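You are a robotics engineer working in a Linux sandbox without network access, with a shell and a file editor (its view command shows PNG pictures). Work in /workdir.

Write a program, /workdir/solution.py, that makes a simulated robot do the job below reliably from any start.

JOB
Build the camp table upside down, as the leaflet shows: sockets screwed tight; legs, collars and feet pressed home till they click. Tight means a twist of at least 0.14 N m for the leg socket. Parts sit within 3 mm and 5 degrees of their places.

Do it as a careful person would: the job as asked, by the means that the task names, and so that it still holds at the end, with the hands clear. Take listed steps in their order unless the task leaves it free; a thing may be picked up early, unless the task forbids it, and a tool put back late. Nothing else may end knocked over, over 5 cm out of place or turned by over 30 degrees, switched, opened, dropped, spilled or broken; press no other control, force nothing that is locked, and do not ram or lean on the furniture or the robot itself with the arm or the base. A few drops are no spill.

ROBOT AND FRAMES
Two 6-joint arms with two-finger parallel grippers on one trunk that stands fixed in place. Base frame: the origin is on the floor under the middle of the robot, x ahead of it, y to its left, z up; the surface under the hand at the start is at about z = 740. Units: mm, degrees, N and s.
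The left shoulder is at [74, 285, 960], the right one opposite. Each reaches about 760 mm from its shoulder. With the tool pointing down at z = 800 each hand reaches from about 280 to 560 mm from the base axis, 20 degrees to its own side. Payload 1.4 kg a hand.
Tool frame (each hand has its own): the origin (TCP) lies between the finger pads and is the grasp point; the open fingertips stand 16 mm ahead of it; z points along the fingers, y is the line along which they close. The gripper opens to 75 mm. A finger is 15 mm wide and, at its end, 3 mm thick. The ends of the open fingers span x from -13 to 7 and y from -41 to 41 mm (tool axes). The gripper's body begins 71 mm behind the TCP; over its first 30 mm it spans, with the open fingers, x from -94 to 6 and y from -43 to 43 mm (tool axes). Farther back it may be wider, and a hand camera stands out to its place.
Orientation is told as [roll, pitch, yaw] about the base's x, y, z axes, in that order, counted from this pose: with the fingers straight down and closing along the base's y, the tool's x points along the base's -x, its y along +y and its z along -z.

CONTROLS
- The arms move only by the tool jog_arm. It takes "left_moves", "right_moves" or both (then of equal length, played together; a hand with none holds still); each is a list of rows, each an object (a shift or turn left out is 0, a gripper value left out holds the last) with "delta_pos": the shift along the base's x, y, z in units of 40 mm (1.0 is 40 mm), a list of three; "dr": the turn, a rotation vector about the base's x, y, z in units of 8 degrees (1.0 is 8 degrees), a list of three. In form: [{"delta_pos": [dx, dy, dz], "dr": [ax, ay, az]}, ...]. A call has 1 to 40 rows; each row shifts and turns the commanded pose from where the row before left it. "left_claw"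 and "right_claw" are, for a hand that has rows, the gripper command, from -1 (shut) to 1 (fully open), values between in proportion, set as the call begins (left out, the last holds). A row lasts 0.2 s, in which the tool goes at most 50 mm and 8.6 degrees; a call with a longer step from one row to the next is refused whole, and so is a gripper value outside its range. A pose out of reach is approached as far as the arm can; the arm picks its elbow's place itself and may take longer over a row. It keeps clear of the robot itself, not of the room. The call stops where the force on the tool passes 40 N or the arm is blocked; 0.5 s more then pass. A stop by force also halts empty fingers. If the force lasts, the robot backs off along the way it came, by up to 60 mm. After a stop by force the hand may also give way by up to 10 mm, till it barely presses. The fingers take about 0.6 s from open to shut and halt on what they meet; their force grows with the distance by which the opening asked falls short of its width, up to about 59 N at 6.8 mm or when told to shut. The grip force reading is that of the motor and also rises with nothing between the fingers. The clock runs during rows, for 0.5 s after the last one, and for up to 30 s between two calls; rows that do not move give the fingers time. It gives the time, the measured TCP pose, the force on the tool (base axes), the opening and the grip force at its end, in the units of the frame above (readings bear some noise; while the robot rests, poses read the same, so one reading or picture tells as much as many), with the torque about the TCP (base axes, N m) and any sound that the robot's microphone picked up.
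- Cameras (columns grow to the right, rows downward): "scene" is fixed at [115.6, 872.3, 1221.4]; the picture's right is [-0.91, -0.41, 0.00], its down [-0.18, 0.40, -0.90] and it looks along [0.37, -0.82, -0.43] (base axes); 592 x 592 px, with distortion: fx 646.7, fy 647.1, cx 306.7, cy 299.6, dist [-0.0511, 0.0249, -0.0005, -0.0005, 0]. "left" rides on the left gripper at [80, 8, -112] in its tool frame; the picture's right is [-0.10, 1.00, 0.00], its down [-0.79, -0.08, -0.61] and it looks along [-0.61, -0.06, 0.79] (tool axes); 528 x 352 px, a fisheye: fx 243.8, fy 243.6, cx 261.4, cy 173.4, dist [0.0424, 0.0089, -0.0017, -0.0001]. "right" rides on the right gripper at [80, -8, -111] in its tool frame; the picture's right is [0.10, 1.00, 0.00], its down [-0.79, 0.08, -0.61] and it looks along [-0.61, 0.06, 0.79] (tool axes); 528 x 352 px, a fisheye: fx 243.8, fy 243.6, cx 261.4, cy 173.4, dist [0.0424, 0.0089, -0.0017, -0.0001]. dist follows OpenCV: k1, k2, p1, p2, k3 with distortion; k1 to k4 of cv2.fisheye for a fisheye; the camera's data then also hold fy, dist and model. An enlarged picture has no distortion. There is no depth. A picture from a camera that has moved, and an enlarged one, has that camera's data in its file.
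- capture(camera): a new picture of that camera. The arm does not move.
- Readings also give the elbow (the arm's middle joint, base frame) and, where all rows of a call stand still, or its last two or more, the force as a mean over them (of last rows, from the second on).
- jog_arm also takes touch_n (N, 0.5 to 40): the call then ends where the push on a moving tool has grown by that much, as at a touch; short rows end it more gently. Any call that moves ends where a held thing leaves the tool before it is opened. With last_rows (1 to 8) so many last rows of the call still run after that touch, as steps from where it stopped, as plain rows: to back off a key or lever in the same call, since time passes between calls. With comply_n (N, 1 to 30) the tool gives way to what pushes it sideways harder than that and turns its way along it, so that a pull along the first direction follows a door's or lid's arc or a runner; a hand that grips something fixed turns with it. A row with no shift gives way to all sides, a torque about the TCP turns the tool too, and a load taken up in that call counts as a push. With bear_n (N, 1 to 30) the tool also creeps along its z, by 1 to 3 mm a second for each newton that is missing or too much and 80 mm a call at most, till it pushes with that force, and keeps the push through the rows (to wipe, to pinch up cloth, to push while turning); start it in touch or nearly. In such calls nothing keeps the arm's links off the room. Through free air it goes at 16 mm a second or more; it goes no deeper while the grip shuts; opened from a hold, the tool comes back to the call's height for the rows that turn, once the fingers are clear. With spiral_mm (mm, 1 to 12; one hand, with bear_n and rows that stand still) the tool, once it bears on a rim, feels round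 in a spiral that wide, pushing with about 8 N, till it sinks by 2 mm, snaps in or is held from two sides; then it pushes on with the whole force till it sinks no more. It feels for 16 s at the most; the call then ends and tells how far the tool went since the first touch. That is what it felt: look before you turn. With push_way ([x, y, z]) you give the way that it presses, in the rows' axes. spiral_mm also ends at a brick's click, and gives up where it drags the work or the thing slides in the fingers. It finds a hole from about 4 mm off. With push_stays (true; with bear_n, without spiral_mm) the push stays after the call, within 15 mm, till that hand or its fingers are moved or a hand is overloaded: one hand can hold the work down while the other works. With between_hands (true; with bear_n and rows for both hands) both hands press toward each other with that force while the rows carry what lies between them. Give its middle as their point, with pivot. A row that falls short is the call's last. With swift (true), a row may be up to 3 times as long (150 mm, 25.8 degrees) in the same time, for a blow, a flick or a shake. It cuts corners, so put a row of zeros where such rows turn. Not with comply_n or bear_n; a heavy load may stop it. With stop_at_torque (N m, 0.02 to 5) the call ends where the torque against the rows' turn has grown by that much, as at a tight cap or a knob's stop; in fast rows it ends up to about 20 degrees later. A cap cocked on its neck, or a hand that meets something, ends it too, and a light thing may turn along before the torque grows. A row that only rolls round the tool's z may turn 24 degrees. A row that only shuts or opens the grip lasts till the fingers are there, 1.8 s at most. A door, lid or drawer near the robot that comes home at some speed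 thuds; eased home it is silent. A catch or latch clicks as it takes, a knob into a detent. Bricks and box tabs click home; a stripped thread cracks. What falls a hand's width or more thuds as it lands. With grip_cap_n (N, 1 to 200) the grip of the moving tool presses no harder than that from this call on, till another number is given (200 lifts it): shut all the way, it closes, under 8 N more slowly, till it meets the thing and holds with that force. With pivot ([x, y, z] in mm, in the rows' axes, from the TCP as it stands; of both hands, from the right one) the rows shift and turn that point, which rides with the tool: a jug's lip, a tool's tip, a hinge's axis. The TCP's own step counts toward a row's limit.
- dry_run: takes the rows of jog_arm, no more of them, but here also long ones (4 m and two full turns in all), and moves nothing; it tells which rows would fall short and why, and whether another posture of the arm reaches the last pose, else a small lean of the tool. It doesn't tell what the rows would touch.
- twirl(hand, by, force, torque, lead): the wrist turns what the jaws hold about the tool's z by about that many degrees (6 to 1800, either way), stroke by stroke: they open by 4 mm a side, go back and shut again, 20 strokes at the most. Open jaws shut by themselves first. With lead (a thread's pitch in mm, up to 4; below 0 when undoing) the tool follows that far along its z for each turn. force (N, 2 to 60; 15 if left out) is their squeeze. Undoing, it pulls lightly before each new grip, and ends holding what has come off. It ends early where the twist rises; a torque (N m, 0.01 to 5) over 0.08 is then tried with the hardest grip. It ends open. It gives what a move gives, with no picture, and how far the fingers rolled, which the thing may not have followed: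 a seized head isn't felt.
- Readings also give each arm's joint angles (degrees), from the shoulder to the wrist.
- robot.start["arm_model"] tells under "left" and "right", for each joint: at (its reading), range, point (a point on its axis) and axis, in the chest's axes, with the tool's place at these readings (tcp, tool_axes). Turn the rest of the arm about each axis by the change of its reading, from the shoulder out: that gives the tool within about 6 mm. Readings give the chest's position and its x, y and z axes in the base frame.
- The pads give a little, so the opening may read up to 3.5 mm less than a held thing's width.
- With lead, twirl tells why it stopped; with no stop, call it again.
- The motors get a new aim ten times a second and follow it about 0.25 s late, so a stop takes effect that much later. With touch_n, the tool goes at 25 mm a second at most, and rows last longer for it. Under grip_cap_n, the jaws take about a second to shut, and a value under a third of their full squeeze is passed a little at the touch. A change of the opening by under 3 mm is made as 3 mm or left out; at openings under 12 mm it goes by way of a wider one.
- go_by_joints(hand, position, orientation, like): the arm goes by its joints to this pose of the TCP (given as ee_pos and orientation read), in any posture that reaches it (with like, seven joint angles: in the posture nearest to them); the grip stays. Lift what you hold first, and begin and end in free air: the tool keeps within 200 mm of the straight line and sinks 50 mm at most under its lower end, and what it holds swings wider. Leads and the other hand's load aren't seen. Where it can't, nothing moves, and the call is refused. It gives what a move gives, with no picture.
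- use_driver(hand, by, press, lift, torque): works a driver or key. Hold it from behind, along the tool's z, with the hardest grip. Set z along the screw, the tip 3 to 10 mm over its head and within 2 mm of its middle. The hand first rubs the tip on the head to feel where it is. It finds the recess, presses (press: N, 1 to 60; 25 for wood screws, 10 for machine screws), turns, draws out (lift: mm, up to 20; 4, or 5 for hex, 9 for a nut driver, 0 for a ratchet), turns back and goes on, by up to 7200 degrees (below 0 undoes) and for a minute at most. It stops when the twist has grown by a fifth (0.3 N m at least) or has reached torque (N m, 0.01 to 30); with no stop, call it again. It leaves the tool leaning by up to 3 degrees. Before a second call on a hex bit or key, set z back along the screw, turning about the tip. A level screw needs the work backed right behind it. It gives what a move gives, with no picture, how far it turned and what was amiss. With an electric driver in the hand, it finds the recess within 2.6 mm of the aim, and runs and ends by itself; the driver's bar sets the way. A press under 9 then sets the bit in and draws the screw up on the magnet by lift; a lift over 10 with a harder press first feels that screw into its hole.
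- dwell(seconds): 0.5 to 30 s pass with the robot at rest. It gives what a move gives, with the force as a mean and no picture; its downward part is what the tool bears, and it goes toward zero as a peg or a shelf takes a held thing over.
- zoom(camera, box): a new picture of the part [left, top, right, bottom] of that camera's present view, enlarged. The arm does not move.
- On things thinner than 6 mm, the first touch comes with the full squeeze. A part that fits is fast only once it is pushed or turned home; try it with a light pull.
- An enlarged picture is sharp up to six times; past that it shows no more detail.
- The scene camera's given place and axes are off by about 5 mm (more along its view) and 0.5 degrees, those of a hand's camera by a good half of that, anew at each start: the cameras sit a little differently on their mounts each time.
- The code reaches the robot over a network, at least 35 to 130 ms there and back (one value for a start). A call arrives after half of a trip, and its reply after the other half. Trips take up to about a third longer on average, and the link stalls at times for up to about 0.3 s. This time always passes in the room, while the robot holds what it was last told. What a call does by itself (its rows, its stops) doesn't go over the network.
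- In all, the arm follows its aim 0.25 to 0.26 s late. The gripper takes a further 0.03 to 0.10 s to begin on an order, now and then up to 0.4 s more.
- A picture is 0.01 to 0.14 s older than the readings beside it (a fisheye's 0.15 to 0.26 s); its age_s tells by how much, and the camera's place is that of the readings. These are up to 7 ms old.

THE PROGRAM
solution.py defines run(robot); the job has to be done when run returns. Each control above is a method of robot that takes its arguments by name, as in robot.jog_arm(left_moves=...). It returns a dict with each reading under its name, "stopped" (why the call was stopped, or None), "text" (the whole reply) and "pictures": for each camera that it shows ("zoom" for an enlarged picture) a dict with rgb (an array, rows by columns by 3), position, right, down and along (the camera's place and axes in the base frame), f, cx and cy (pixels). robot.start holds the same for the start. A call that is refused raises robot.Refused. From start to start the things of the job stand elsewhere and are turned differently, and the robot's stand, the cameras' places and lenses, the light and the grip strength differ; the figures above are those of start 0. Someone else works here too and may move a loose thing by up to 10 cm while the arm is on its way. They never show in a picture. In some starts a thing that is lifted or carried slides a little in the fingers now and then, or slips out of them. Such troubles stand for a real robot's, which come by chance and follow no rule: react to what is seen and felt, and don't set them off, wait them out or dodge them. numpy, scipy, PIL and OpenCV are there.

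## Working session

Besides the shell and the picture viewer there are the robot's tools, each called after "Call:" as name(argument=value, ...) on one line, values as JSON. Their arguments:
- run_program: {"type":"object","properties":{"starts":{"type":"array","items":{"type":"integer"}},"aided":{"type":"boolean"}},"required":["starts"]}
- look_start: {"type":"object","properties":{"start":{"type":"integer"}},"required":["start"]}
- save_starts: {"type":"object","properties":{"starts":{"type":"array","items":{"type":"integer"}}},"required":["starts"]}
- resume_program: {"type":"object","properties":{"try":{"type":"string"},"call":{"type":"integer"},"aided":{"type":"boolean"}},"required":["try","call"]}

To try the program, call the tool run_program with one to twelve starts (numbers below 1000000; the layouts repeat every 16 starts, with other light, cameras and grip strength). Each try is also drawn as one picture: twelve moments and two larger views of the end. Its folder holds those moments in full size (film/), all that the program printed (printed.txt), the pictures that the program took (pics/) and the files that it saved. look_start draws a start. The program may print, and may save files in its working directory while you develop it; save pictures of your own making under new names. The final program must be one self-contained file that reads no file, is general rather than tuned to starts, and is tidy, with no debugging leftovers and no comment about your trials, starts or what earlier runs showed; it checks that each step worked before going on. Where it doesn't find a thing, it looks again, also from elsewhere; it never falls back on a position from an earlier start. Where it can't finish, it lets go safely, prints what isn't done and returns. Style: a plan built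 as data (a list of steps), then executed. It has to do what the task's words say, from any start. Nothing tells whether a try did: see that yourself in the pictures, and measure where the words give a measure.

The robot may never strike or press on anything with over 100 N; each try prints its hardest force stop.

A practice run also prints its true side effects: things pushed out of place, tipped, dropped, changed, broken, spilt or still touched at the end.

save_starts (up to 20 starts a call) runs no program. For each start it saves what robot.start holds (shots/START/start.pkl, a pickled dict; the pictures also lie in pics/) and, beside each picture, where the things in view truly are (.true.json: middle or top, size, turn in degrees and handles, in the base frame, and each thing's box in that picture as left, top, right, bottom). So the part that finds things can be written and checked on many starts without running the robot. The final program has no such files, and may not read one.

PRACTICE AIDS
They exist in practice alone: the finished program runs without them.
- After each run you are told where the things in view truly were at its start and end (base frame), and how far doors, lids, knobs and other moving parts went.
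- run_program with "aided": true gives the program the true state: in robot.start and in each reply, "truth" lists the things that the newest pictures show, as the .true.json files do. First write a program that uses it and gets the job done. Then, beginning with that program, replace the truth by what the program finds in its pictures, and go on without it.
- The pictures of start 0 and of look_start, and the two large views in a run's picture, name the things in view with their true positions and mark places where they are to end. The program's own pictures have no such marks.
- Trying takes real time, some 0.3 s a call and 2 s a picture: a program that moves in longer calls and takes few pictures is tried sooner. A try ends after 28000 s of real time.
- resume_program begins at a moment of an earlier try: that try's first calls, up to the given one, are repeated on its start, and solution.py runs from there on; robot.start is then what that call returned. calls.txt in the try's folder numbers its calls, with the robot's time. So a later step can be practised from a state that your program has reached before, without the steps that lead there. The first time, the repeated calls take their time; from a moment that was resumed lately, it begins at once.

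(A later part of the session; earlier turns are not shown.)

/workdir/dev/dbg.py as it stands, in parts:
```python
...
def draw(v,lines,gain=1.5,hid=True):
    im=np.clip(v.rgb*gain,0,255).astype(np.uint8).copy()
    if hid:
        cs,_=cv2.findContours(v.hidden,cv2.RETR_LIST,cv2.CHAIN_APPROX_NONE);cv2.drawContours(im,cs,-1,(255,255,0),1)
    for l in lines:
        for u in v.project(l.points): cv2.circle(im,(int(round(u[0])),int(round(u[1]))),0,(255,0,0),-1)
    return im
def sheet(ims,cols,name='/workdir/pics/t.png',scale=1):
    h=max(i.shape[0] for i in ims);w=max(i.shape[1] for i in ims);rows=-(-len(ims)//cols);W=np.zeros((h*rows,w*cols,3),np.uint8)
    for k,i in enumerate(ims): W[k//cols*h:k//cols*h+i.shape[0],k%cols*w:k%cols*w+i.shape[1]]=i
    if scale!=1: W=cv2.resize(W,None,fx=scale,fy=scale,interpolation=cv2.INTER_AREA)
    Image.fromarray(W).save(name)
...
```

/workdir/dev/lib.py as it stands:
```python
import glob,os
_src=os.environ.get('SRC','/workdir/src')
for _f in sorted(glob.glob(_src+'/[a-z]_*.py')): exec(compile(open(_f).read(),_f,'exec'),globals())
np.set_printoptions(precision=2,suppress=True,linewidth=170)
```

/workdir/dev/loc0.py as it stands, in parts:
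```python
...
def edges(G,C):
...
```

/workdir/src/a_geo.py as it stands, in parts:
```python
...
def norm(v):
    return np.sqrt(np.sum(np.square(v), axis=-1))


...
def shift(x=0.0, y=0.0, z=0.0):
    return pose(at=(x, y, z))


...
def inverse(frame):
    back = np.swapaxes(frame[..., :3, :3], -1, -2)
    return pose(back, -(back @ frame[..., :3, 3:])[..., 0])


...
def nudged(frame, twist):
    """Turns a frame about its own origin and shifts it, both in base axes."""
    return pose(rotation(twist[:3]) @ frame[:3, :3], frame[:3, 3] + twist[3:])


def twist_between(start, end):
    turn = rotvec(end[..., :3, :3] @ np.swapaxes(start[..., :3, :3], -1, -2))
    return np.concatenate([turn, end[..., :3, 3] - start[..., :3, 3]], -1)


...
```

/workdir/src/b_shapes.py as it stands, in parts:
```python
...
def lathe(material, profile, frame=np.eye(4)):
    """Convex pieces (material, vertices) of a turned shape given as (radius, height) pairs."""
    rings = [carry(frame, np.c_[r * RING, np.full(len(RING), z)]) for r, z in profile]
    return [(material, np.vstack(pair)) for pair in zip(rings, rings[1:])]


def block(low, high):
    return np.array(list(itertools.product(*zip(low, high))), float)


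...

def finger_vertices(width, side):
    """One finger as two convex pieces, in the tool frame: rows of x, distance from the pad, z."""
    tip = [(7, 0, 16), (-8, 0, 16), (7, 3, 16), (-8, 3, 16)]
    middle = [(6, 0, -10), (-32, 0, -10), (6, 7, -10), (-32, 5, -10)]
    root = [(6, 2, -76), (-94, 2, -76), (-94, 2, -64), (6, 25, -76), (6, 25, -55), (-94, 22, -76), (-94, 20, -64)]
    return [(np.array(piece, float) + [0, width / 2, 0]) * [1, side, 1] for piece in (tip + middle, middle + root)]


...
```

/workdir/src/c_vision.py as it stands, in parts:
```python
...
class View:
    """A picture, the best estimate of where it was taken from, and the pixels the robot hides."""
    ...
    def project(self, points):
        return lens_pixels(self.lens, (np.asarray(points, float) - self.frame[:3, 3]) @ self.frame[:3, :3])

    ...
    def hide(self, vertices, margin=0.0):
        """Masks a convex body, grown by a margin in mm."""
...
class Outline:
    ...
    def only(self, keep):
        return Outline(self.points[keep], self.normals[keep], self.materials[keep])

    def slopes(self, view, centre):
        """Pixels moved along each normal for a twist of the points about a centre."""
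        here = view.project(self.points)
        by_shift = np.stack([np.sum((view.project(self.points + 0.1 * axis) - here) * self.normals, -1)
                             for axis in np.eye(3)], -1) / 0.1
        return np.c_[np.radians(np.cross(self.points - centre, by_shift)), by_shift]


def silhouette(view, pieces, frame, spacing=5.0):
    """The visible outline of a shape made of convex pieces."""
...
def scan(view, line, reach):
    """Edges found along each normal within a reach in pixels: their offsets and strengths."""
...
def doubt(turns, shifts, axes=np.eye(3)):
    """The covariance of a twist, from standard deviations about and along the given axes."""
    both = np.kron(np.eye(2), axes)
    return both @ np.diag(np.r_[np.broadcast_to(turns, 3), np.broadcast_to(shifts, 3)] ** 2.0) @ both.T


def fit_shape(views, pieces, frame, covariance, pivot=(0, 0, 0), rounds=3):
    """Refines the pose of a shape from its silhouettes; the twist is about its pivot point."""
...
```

View /workdir/pics/t.png

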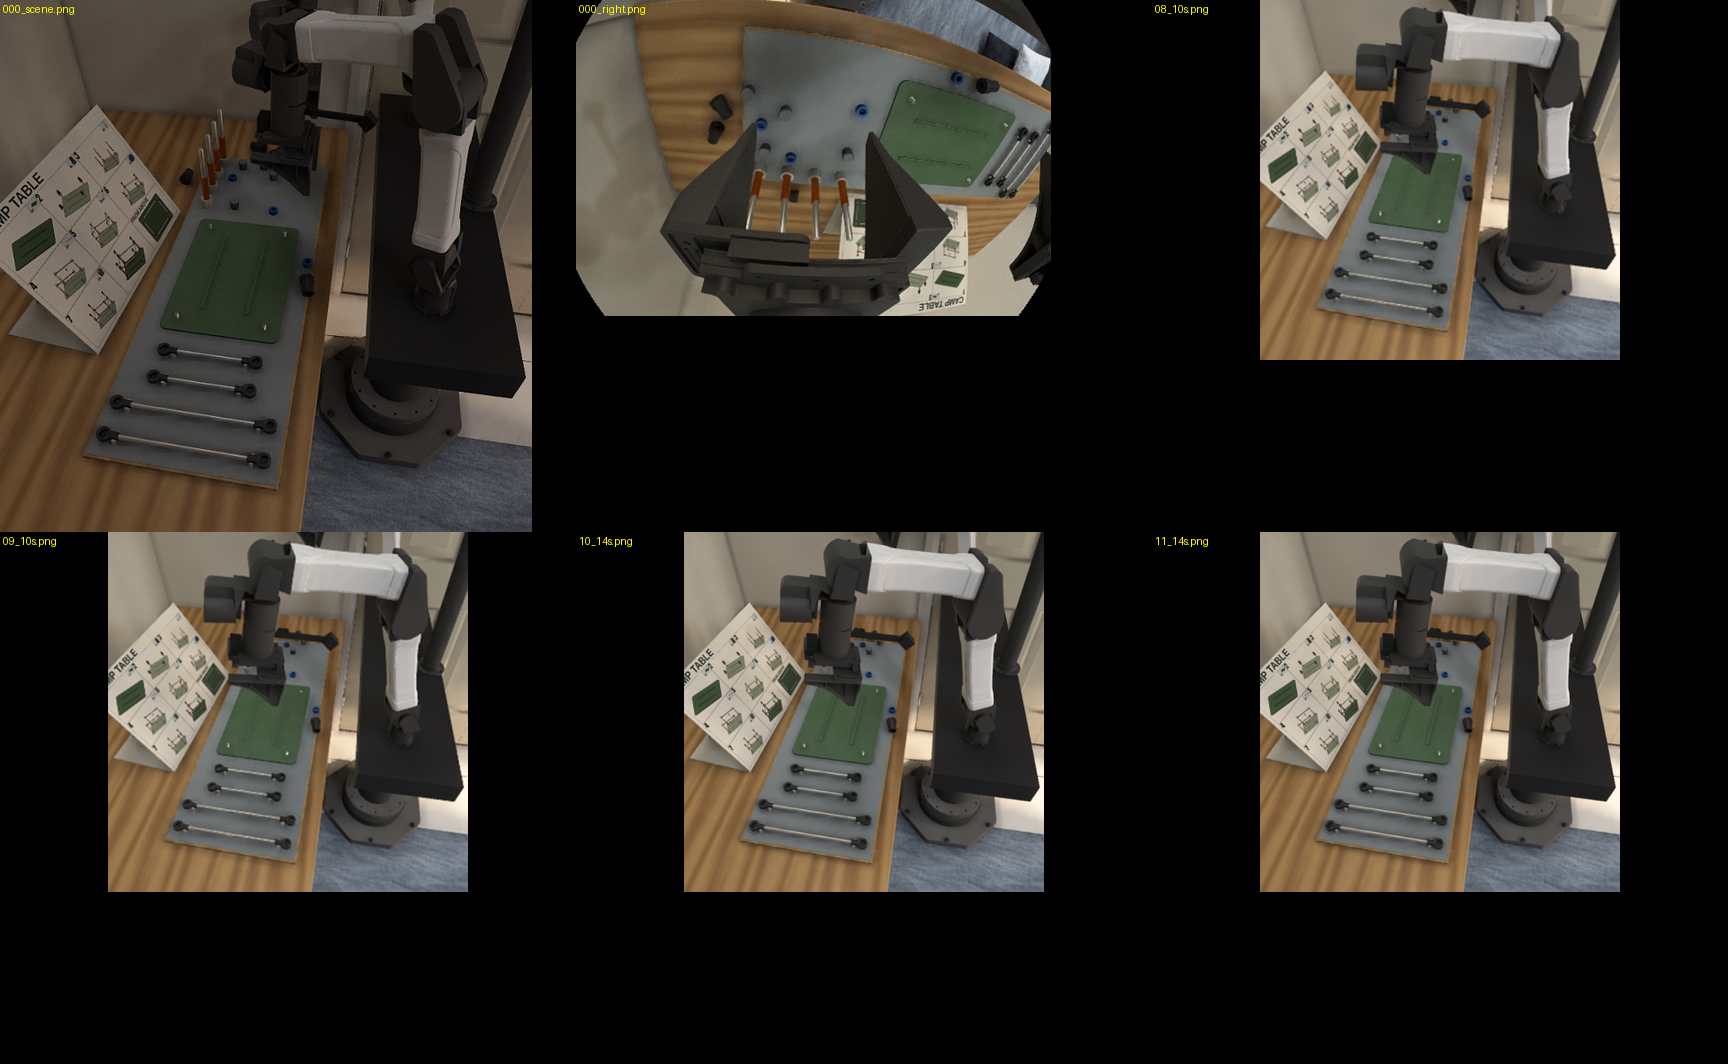

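```bash
cd /workdir/dev; cat > t4.py <<'E'
from prof import *
import glob
obs=[];meta=[]
for f in sorted(glob.glob('../runs/008_start*/log.pkl')):
    seats,log=pickle.load(open(f,'rb'))
    for h,tag,lens,rgb,T,w in log:
        if tag=='zoom':
            v=View(dict(lens,rgb=rgb),seats[h]);obs.append((v,w,h,f))
print(len(obs),[round(o[0].lens['f']) for o in obs[:4]])
ims=[]
for v,w,h,f in obs[:12:2]:
    P=[('dark',x) for s in(1,-1) for x in finger_vertices(w,s)]
    ft=fit_shape([v],P,np.eye(4),doubt(.3,3));print(h,w,ft.frame[:3,3],ft.quality)
    ims.append(draw(v,[silhouette(v,P,ft.frame)],1.8,False))
sheet(ims,3)
E
python t4.py
```

```text
28 [668, 1388, 676, 1392]
left 74.9 [ 3.12 -0.59 -6.53] 0.4690013049300557
right 74.9 [1.08 1.81 3.01] 0.506320851909673
left 75.0 [-1.16 -1.33 -1.75] 0.48099448466189465
right 75.0 [ 1.01  5.14 -2.5 ] 0.7100427877056142
left 75.0 [ 0.64 -1.27 -4.31] 0.5071833518987202
right 75.0 [0.43 1.27 0.25] 0.44634767494937205
```

View /workdir/pics/t.png

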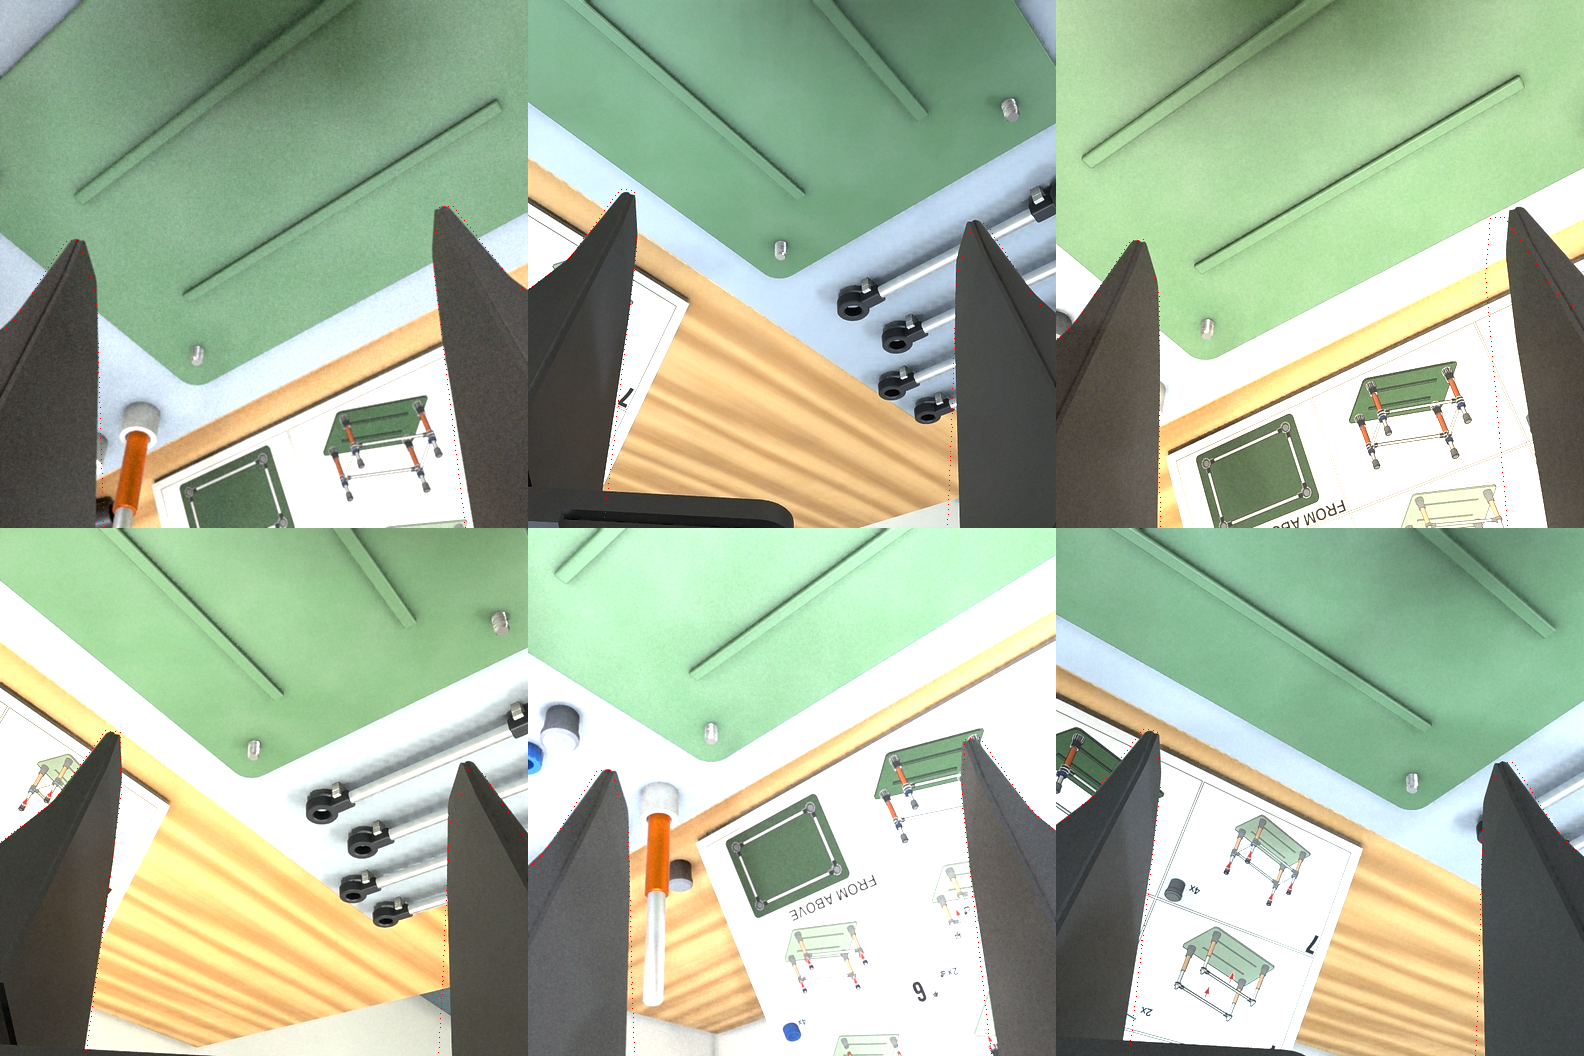

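```bash
cd /workdir/dev; cat > t4.py <<'E'
from prof import *
import glob
from scipy.optimize import least_squares
groups=[]
for f in sorted(glob.glob('../runs/008_start*/log.pkl')):
    seats,log=pickle.load(open(f,'rb'))
    for h in HANDS:
        groups.append([(View(dict(lens,rgb=rgb),seats[h]),w,h) for hh,tag,lens,rgb,T,w in log if tag=='zoom' and hh==h])
def fing(p,w):
    x1,x0,g,t0,zm,xm,t1,t2,zr,t3,xr,c=p
    tip=[(x1-c,g,16),(x0+c,g,16),(x1-c,g+t0,16),(x0+c,g+t0,16),(x1,g,16-c),(x1,g+t0+.15*c,16-c)]
    mid=[(x1,g,zm),(xm,g,zm),(x1,g+t1,zm),(xm,g+t2,zm)]
    root=[(x1,g,zr),(xr,g,zr),(x1,g+t3,zr),(xr,g+t3*.6,zr)]
    return [('dark',(np.array(P,float)+[0,w/2,0])*[1,s,1]) for s in (1,-1) for P in (tip+mid,mid+root)]
p0=np.array([7,-8,0,2.5,-10,-32,7,5,-35,15,-60,1.]);sp=np.array([2,3,1,1,6,8,2,2,.01,4,8,.7]);p=p0.copy();n=len(p)
X=[np.zeros(6) for _ in groups];W6=np.linalg.inv(doubt(.3,3))
for it in range(9):
    H=np.zeros((n,n));g=np.zeros(n);keep=[];Q=[]
    for k,G in enumerate(groups):
        A=np.zeros((n+6,n+6));b=np.zeros(n+6);F=nudged(np.eye(4),X[k])
        for v,w,h in G:
            line=silhouette(v,fing(p,w),F,4);line=line.only(line.points[:,2]>-25+F[2,3]);reach=[45,35,20,12,8,8,6,6,6][it]
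            off,st=scan(v,line,reach);cl=st*np.exp(-0.5*(off/(reach/2))**2);j=cl.argmax(1);rows=np.arange(len(j));wt=cl[rows,j];res=off[rows,j]
            px=v.project(line.points);Js=[]
            for i in range(n):
                q=p.copy();q[i]+=0.2;p2=v.project(silhouette(v,fing(q,w),F,0.7).points);d=norm(px[:,None]-p2[None]);m=d.argmin(1);Js.append(np.where(d.min(1)<4,np.sum((p2[m]-px)*line.normals,-1)/0.2,0))
            J=np.c_[np.array(Js).T,line.slopes(v,F[:3,3])];wt=wt*.1;A+=(J.T*wt)@J;b+=(J.T*wt)@res;Q.append((np.mean(wt>.02),np.sqrt((wt*res**2).sum()/wt.sum())))
        A[n:,n:]+=W6;b[n:]-=W6@X[k];Ai=np.linalg.inv(A[n:,n:]);K=A[:n,n:]@Ai;H+=A[:n,:n]-K@A[n:,:n];g+=b[:n]-K@b[n:];keep.append((Ai,A[n:,:n],b[n:]))
    W=np.diag(1/sp**2);C=np.linalg.inv(H+W);dp=C@(g-W@(p-p0))*(it>1);p=p+dp
    for k,(Ai,Anp,bn) in enumerate(keep): X[k]=X[k]+Ai@(bn-Anp@dp)
    print(p,np.mean(Q,0))
print(np.sqrt(np.diag(C)));print(np.array(X));print(np.mean(X,0),np.std(X,0))
ims=[draw(v,[silhouette(v,fing(p,w),nudged(np.eye(4),X[k]))],1.6,False) for k in (0,1,2) for v,w,h in groups[k]]
sheet(ims,3)
E
python t4.py
```

```text
[  7.   -8.    0.    2.5 -10.  -32.    7.    5.  -35.   15.  -60.    1. ] [ 0.96 10.38]
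[  7.   -8.    0.    2.5 -10.  -32.    7.    5.  -35.   15.  -60.    1. ] [0.97 5.48]
[  6.93  -8.2    0.07   2.49 -12.04 -27.35   7.5    2.91 -35.    16.45 -40.8    0.89] [0.96 3.56]
[  7.12  -7.05   0.09   2.55 -12.03 -26.51   7.54   2.83 -35.    16.86 -40.65   0.83] [0.94 1.71]
[  7.22  -6.35   0.09   2.59 -11.84 -25.82   7.54   2.73 -35.    17.01 -40.38   0.78] [0.92 1.2 ]
[  7.31  -5.94   0.08   2.62 -11.74 -25.45   7.57   2.3  -35.    17.12 -40.1    0.68] [0.92 1.16]
[  7.44  -5.58   0.08   2.65 -11.73 -25.19   7.61   2.05 -35.    17.23 -39.53   0.62] [0.9 1. ]
[  7.52  -5.38   0.08   2.67 -11.66 -25.02   7.61   2.27 -35.    17.21 -39.26   0.56] [0.9 1. ]
[  7.63  -5.16   0.08   2.7  -11.57 -24.82   7.61   3.12 -35.    17.19 -39.18   0.48] [0.9 1. ]
[0.12 0.27 0.01 0.04 0.16 0.23 0.04 0.93 0.01 0.11 0.44 0.15]
[[ 0.01 -0.07 -0.37  0.82 -0.68 -3.07]
 [ 0.07 -0.12 -0.03 -1.36  1.7   6.27]
 [ 0.12 -0.08 -0.22  2.31  1.58 -6.76]
 [ 0.66 -0.5  -1.59 -1.42  2.83 -0.84]
 [-0.14  0.01 -0.1  -1.63 -1.26 -1.3 ]
 [ 0.16 -0.14  0.39 -1.98  1.31  3.15]
 [ 0.14 -0.18 -0.1  -0.64 -0.2   1.31]
 [ 0.1  -0.3  -0.13 -5.36  1.37  0.34]
 [ 1.87  0.53  1.37 -2.91 -2.73  2.45]
 [-0.22  0.16  0.16  0.3   0.06 -1.33]
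 [ 0.02  0.14  0.03 -2.39  0.16  2.33]
 [ 0.07  0.05  0.44 -3.3   0.57 -2.49]
 [-0.12 -0.11  0.19 -1.78 -1.87  1.17]
 [ 0.04 -0.13  0.54  4.28  0.57 -4.03]]
[ 0.2  -0.05  0.04 -1.08  0.24 -0.2 ] [0.5  0.23 0.62 2.33 1.46 3.22]
```

View /workdir/pics/t.png

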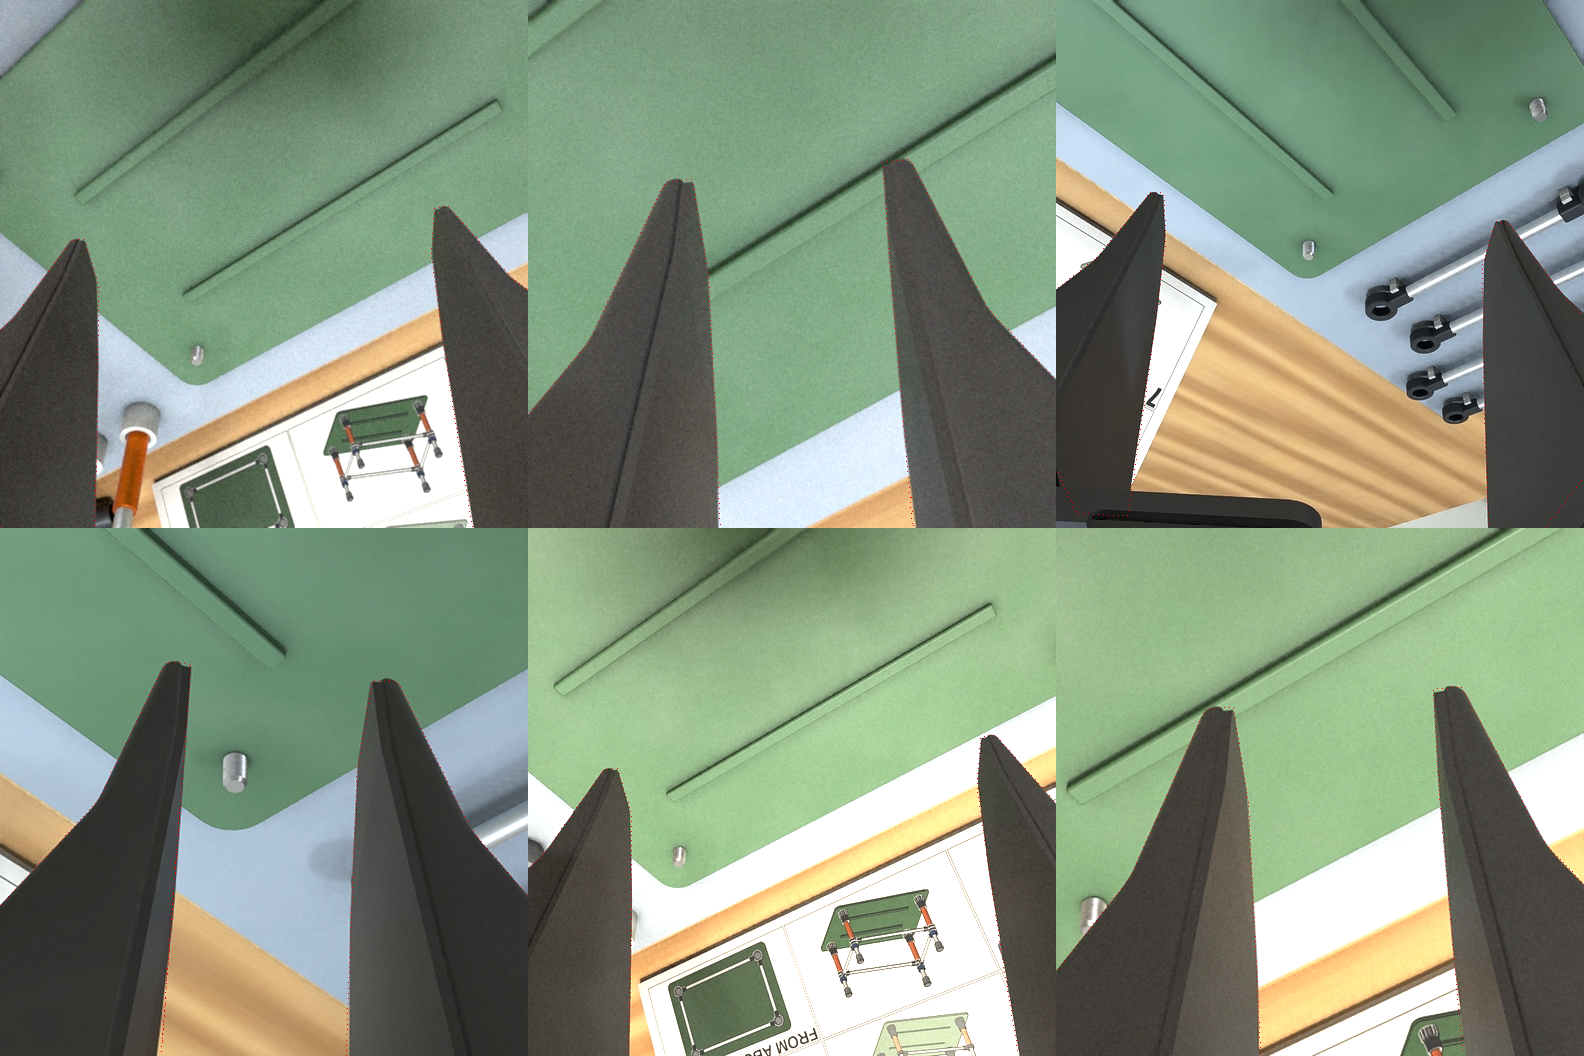

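```bash
cd /workdir/dev; python - <<'E'
s=open('t4.py').read()
s=s.replace("p0=np.array([7,-8,0,2.5,-10,-32,7,5,-35,15,-60,1.]);sp=np.array([2,3,1,1,6,8,2,2,.01,4,8,.7])","p0=np.array([7,-5.5,0.08,2.7,-11.6,-25,7.6,5,-35,17.2,-40,.5]);sp=np.array([.01,3,1,1,6,8,2,.1,.01,4,8,.7])")
s=s.replace("X=[np.zeros(6) for _ in groups]","X=[twist_between(np.eye(4),fit_shape([G[0][0]],fing(p,G[0][1]),np.eye(4),doubt(.2,3)).frame) for G in groups];X0=np.array(X)")
s=s.replace("reach=[45,35,20,12,8,8,6,6,6][it]","reach=[12,8,6,6,6,5,5,5,5][it]")
s+="""
for k,G in enumerate(groups):
    f=fit_shape([G[0][0]],fing(p,G[0][1]),np.eye(4),doubt(.2,3));print(twist_between(nudged(np.eye(4),X[k]),f.frame),round(f.quality,2))
"""
open('t4.py','w').write(s)
E
python t4.py
```

```text
[  7.    -5.5    0.08   2.7  -11.6  -25.     7.6    5.   -35.    17.2  -40.     0.5 ] [0.97 1.15]
[  7.    -5.5    0.08   2.7  -11.6  -25.     7.6    5.   -35.    17.2  -40.     0.5 ] [0.96 0.89]
[  7.    -5.62   0.07   2.73 -11.38 -25.24   7.59   5.01 -35.    17.19 -39.5    0.47] [0.96 0.79]
[  7.    -5.67   0.07   2.72 -11.41 -25.39   7.59   5.01 -35.    17.2  -39.22   0.5 ] [0.96 0.77]
[  7.    -5.74   0.07   2.71 -11.45 -25.43   7.6    5.   -35.    17.21 -39.31   0.52] [0.96 0.78]
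[  7.    -5.66   0.07   2.73 -11.41 -25.44   7.6    5.01 -35.    17.23 -39.26   0.48] [0.95 0.73]
[  7.    -5.62   0.07   2.73 -11.4  -25.45   7.61   5.01 -35.    17.25 -39.18   0.47] [0.95 0.73]
[  7.    -5.61   0.07   2.73 -11.39 -25.43   7.61   5.01 -35.    17.25 -39.22   0.45] [0.95 0.73]
[  7.    -5.61   0.07   2.74 -11.39 -25.43   7.61   5.01 -35.    17.26 -39.23   0.45] [0.95 0.73]
[0.01 0.22 0.01 0.04 0.16 0.19 0.04 0.1  0.01 0.1  0.38 0.14]
[[-0.   -0.04 -0.36  1.43 -0.69 -3.16]
 [ 0.21 -0.13  0.04 -0.74  1.7   6.17]
 [ 0.1  -0.01 -0.22  2.92  1.58 -6.84]
 [ 0.02  0.21 -0.27 -0.42  4.92  1.6 ]
 [-0.14  0.06 -0.07 -1.03 -1.26 -1.37]
 [ 0.17 -0.1   0.37 -1.37  1.31  3.07]
 [ 0.13 -0.14 -0.12 -0.03 -0.2   1.22]
 [ 0.12 -0.26 -0.13 -4.73  1.37  0.23]
 [-0.01 -0.21 -0.06 -3.56 -3.39  0.63]
 [-0.2   0.21  0.16  0.92  0.06 -1.43]
 [-0.01  0.18  0.02 -1.78  0.16  2.25]
 [ 0.08  0.1   0.45 -2.7   0.58 -2.55]
 [-0.13 -0.07  0.18 -1.16 -1.87  1.08]
 [ 0.07 -0.08  0.54  4.88  0.58 -4.07]]
[ 0.03 -0.02  0.04 -0.53  0.35 -0.23] [0.12 0.15 0.26 2.42 1.88 3.18]
[ 0.21  0.04  0.16 -0.01  0.08 -0.08] 0.99
[-0.19  0.19 -0.07  0.1  -0.01 -0.1 ] 0.83
[ 0.09  0.04  0.03  0.02  0.02 -0.01] 0.99
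[-0.01 -0.05  0.22 -0.07  0.04 -0.02] 0.94
[ 0.15  0.02 -0.02 -0.16  0.    0.12] 0.97
[-0.3   0.15 -0.22 -0.06 -0.14 -0.04] 0.87
[ 0.12  0.08 -0.09  0.03  0.02 -0.01] 0.82
[-0.    0.19  0.09  0.01 -0.   -0.1 ] 0.89
[ 0.16  0.22 -0.03 -0.04 -0.   -0.19] 0.86
[-0.   -0.07  0.05 -0.2   0.01  0.24] 0.94
[ 0.07 -0.12 -0.1   0.14 -0.04 -0.19] 0.89
[-0.21 -0.07 -0.24  0.08 -0.14 -0.28] 0.96
[ 0.06  0.14 -0.1   0.14 -0.04 -0.29] 0.89
[-0.33  0.15 -0.29 -0.12 -0.18 -0.03] 0.95
```

```bash
cd /workdir; python - <<'E'
s=open('src/b_shapes.py').read()
a=s.index('def finger_vertices')
s=s[:a]+'''# Cross sections of a finger from its tip back: z, least x, and its thickness at the front and back edges.
FINGER = [(16, -5.6, 2.7, 2.7), (-11.4, -25.4, 7.6, 5), (-35, -39.3, 17.2, 10), (-56, -70, 26, 18), (-66, -94, 26, 22)]


def finger_pieces(width, sections=FINGER):
    """Both fingers as convex pieces in the tool frame."""
    rings = [np.array([(7, 0, z), (x, 0, z), (7, front, z), (x, back, z)]) + [0, width / 2, 0]
             for z, x, front, back in sections]
    return [np.vstack(pair) * [1, side, 1] for side in (1, -1) for pair in zip(rings, rings[1:])]


def hand_pieces(width):
    half = max(45, width / 2 + 26)
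    body = [block((-94, -half, -80), (8, half, -66)), block((-94, -45, -101), (8, 45, -80))]
    body += [vertices for _, vertices in lathe("dark", [(31, -200), (31, -101)], shift(x=-TOOL_OFFSET))]
    return finger_pieces(width) + body
'''
open('src/b_shapes.py','w').write(s)
E
cd dev; cat > t5.py <<'E'
from dbg import *
L=pickle.load(open('../runs/006_start0/log.pkl','rb'))
seats,log=pickle.load(open('../runs/008_start0/log.pkl','rb'))
ims=[]
def wire(pic,eye,w):
    v=View(pic,eye);im=cv2.resize(np.clip(v.rgb*2.2,0,255).astype(np.uint8),None,fx=1.5,fy=1.5,interpolation=cv2.INTER_CUBIC)
    for P in hand_pieces(w): v.hide(P,0)
    cs,_=cv2.findContours(cv2.resize(v.hidden,None,fx=1.5,fy=1.5),cv2.RETR_LIST,cv2.CHAIN_APPROX_NONE);cv2.drawContours(im,cs,-1,(255,255,0),1);return im
eye={'left':inverse(nudged(np.eye(4),np.array([0,0,-.3,1.43,-.69,-3.16])))@seats['left'],'right':inverse(nudged(np.eye(4),np.array([0.2,-.1,0,-.74,1.7,6.17])))@seats['right']}
for i in (8,10,14): ims.append(wire(L[i]['pic'],eye['left'],L[i]['r']['left_grip_width']))
ims.append(wire(L[18]['pic'],eye['right'],75))
sheet(ims,2)
sheet([np.clip(L[i]['pic']['rgb']*1.8,0,255).astype(np.uint8) for i in (0,2,4,1,3,5)],3,'../pics/t2.png',.9)
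E
python t5.py
```

```text
(no output)
```

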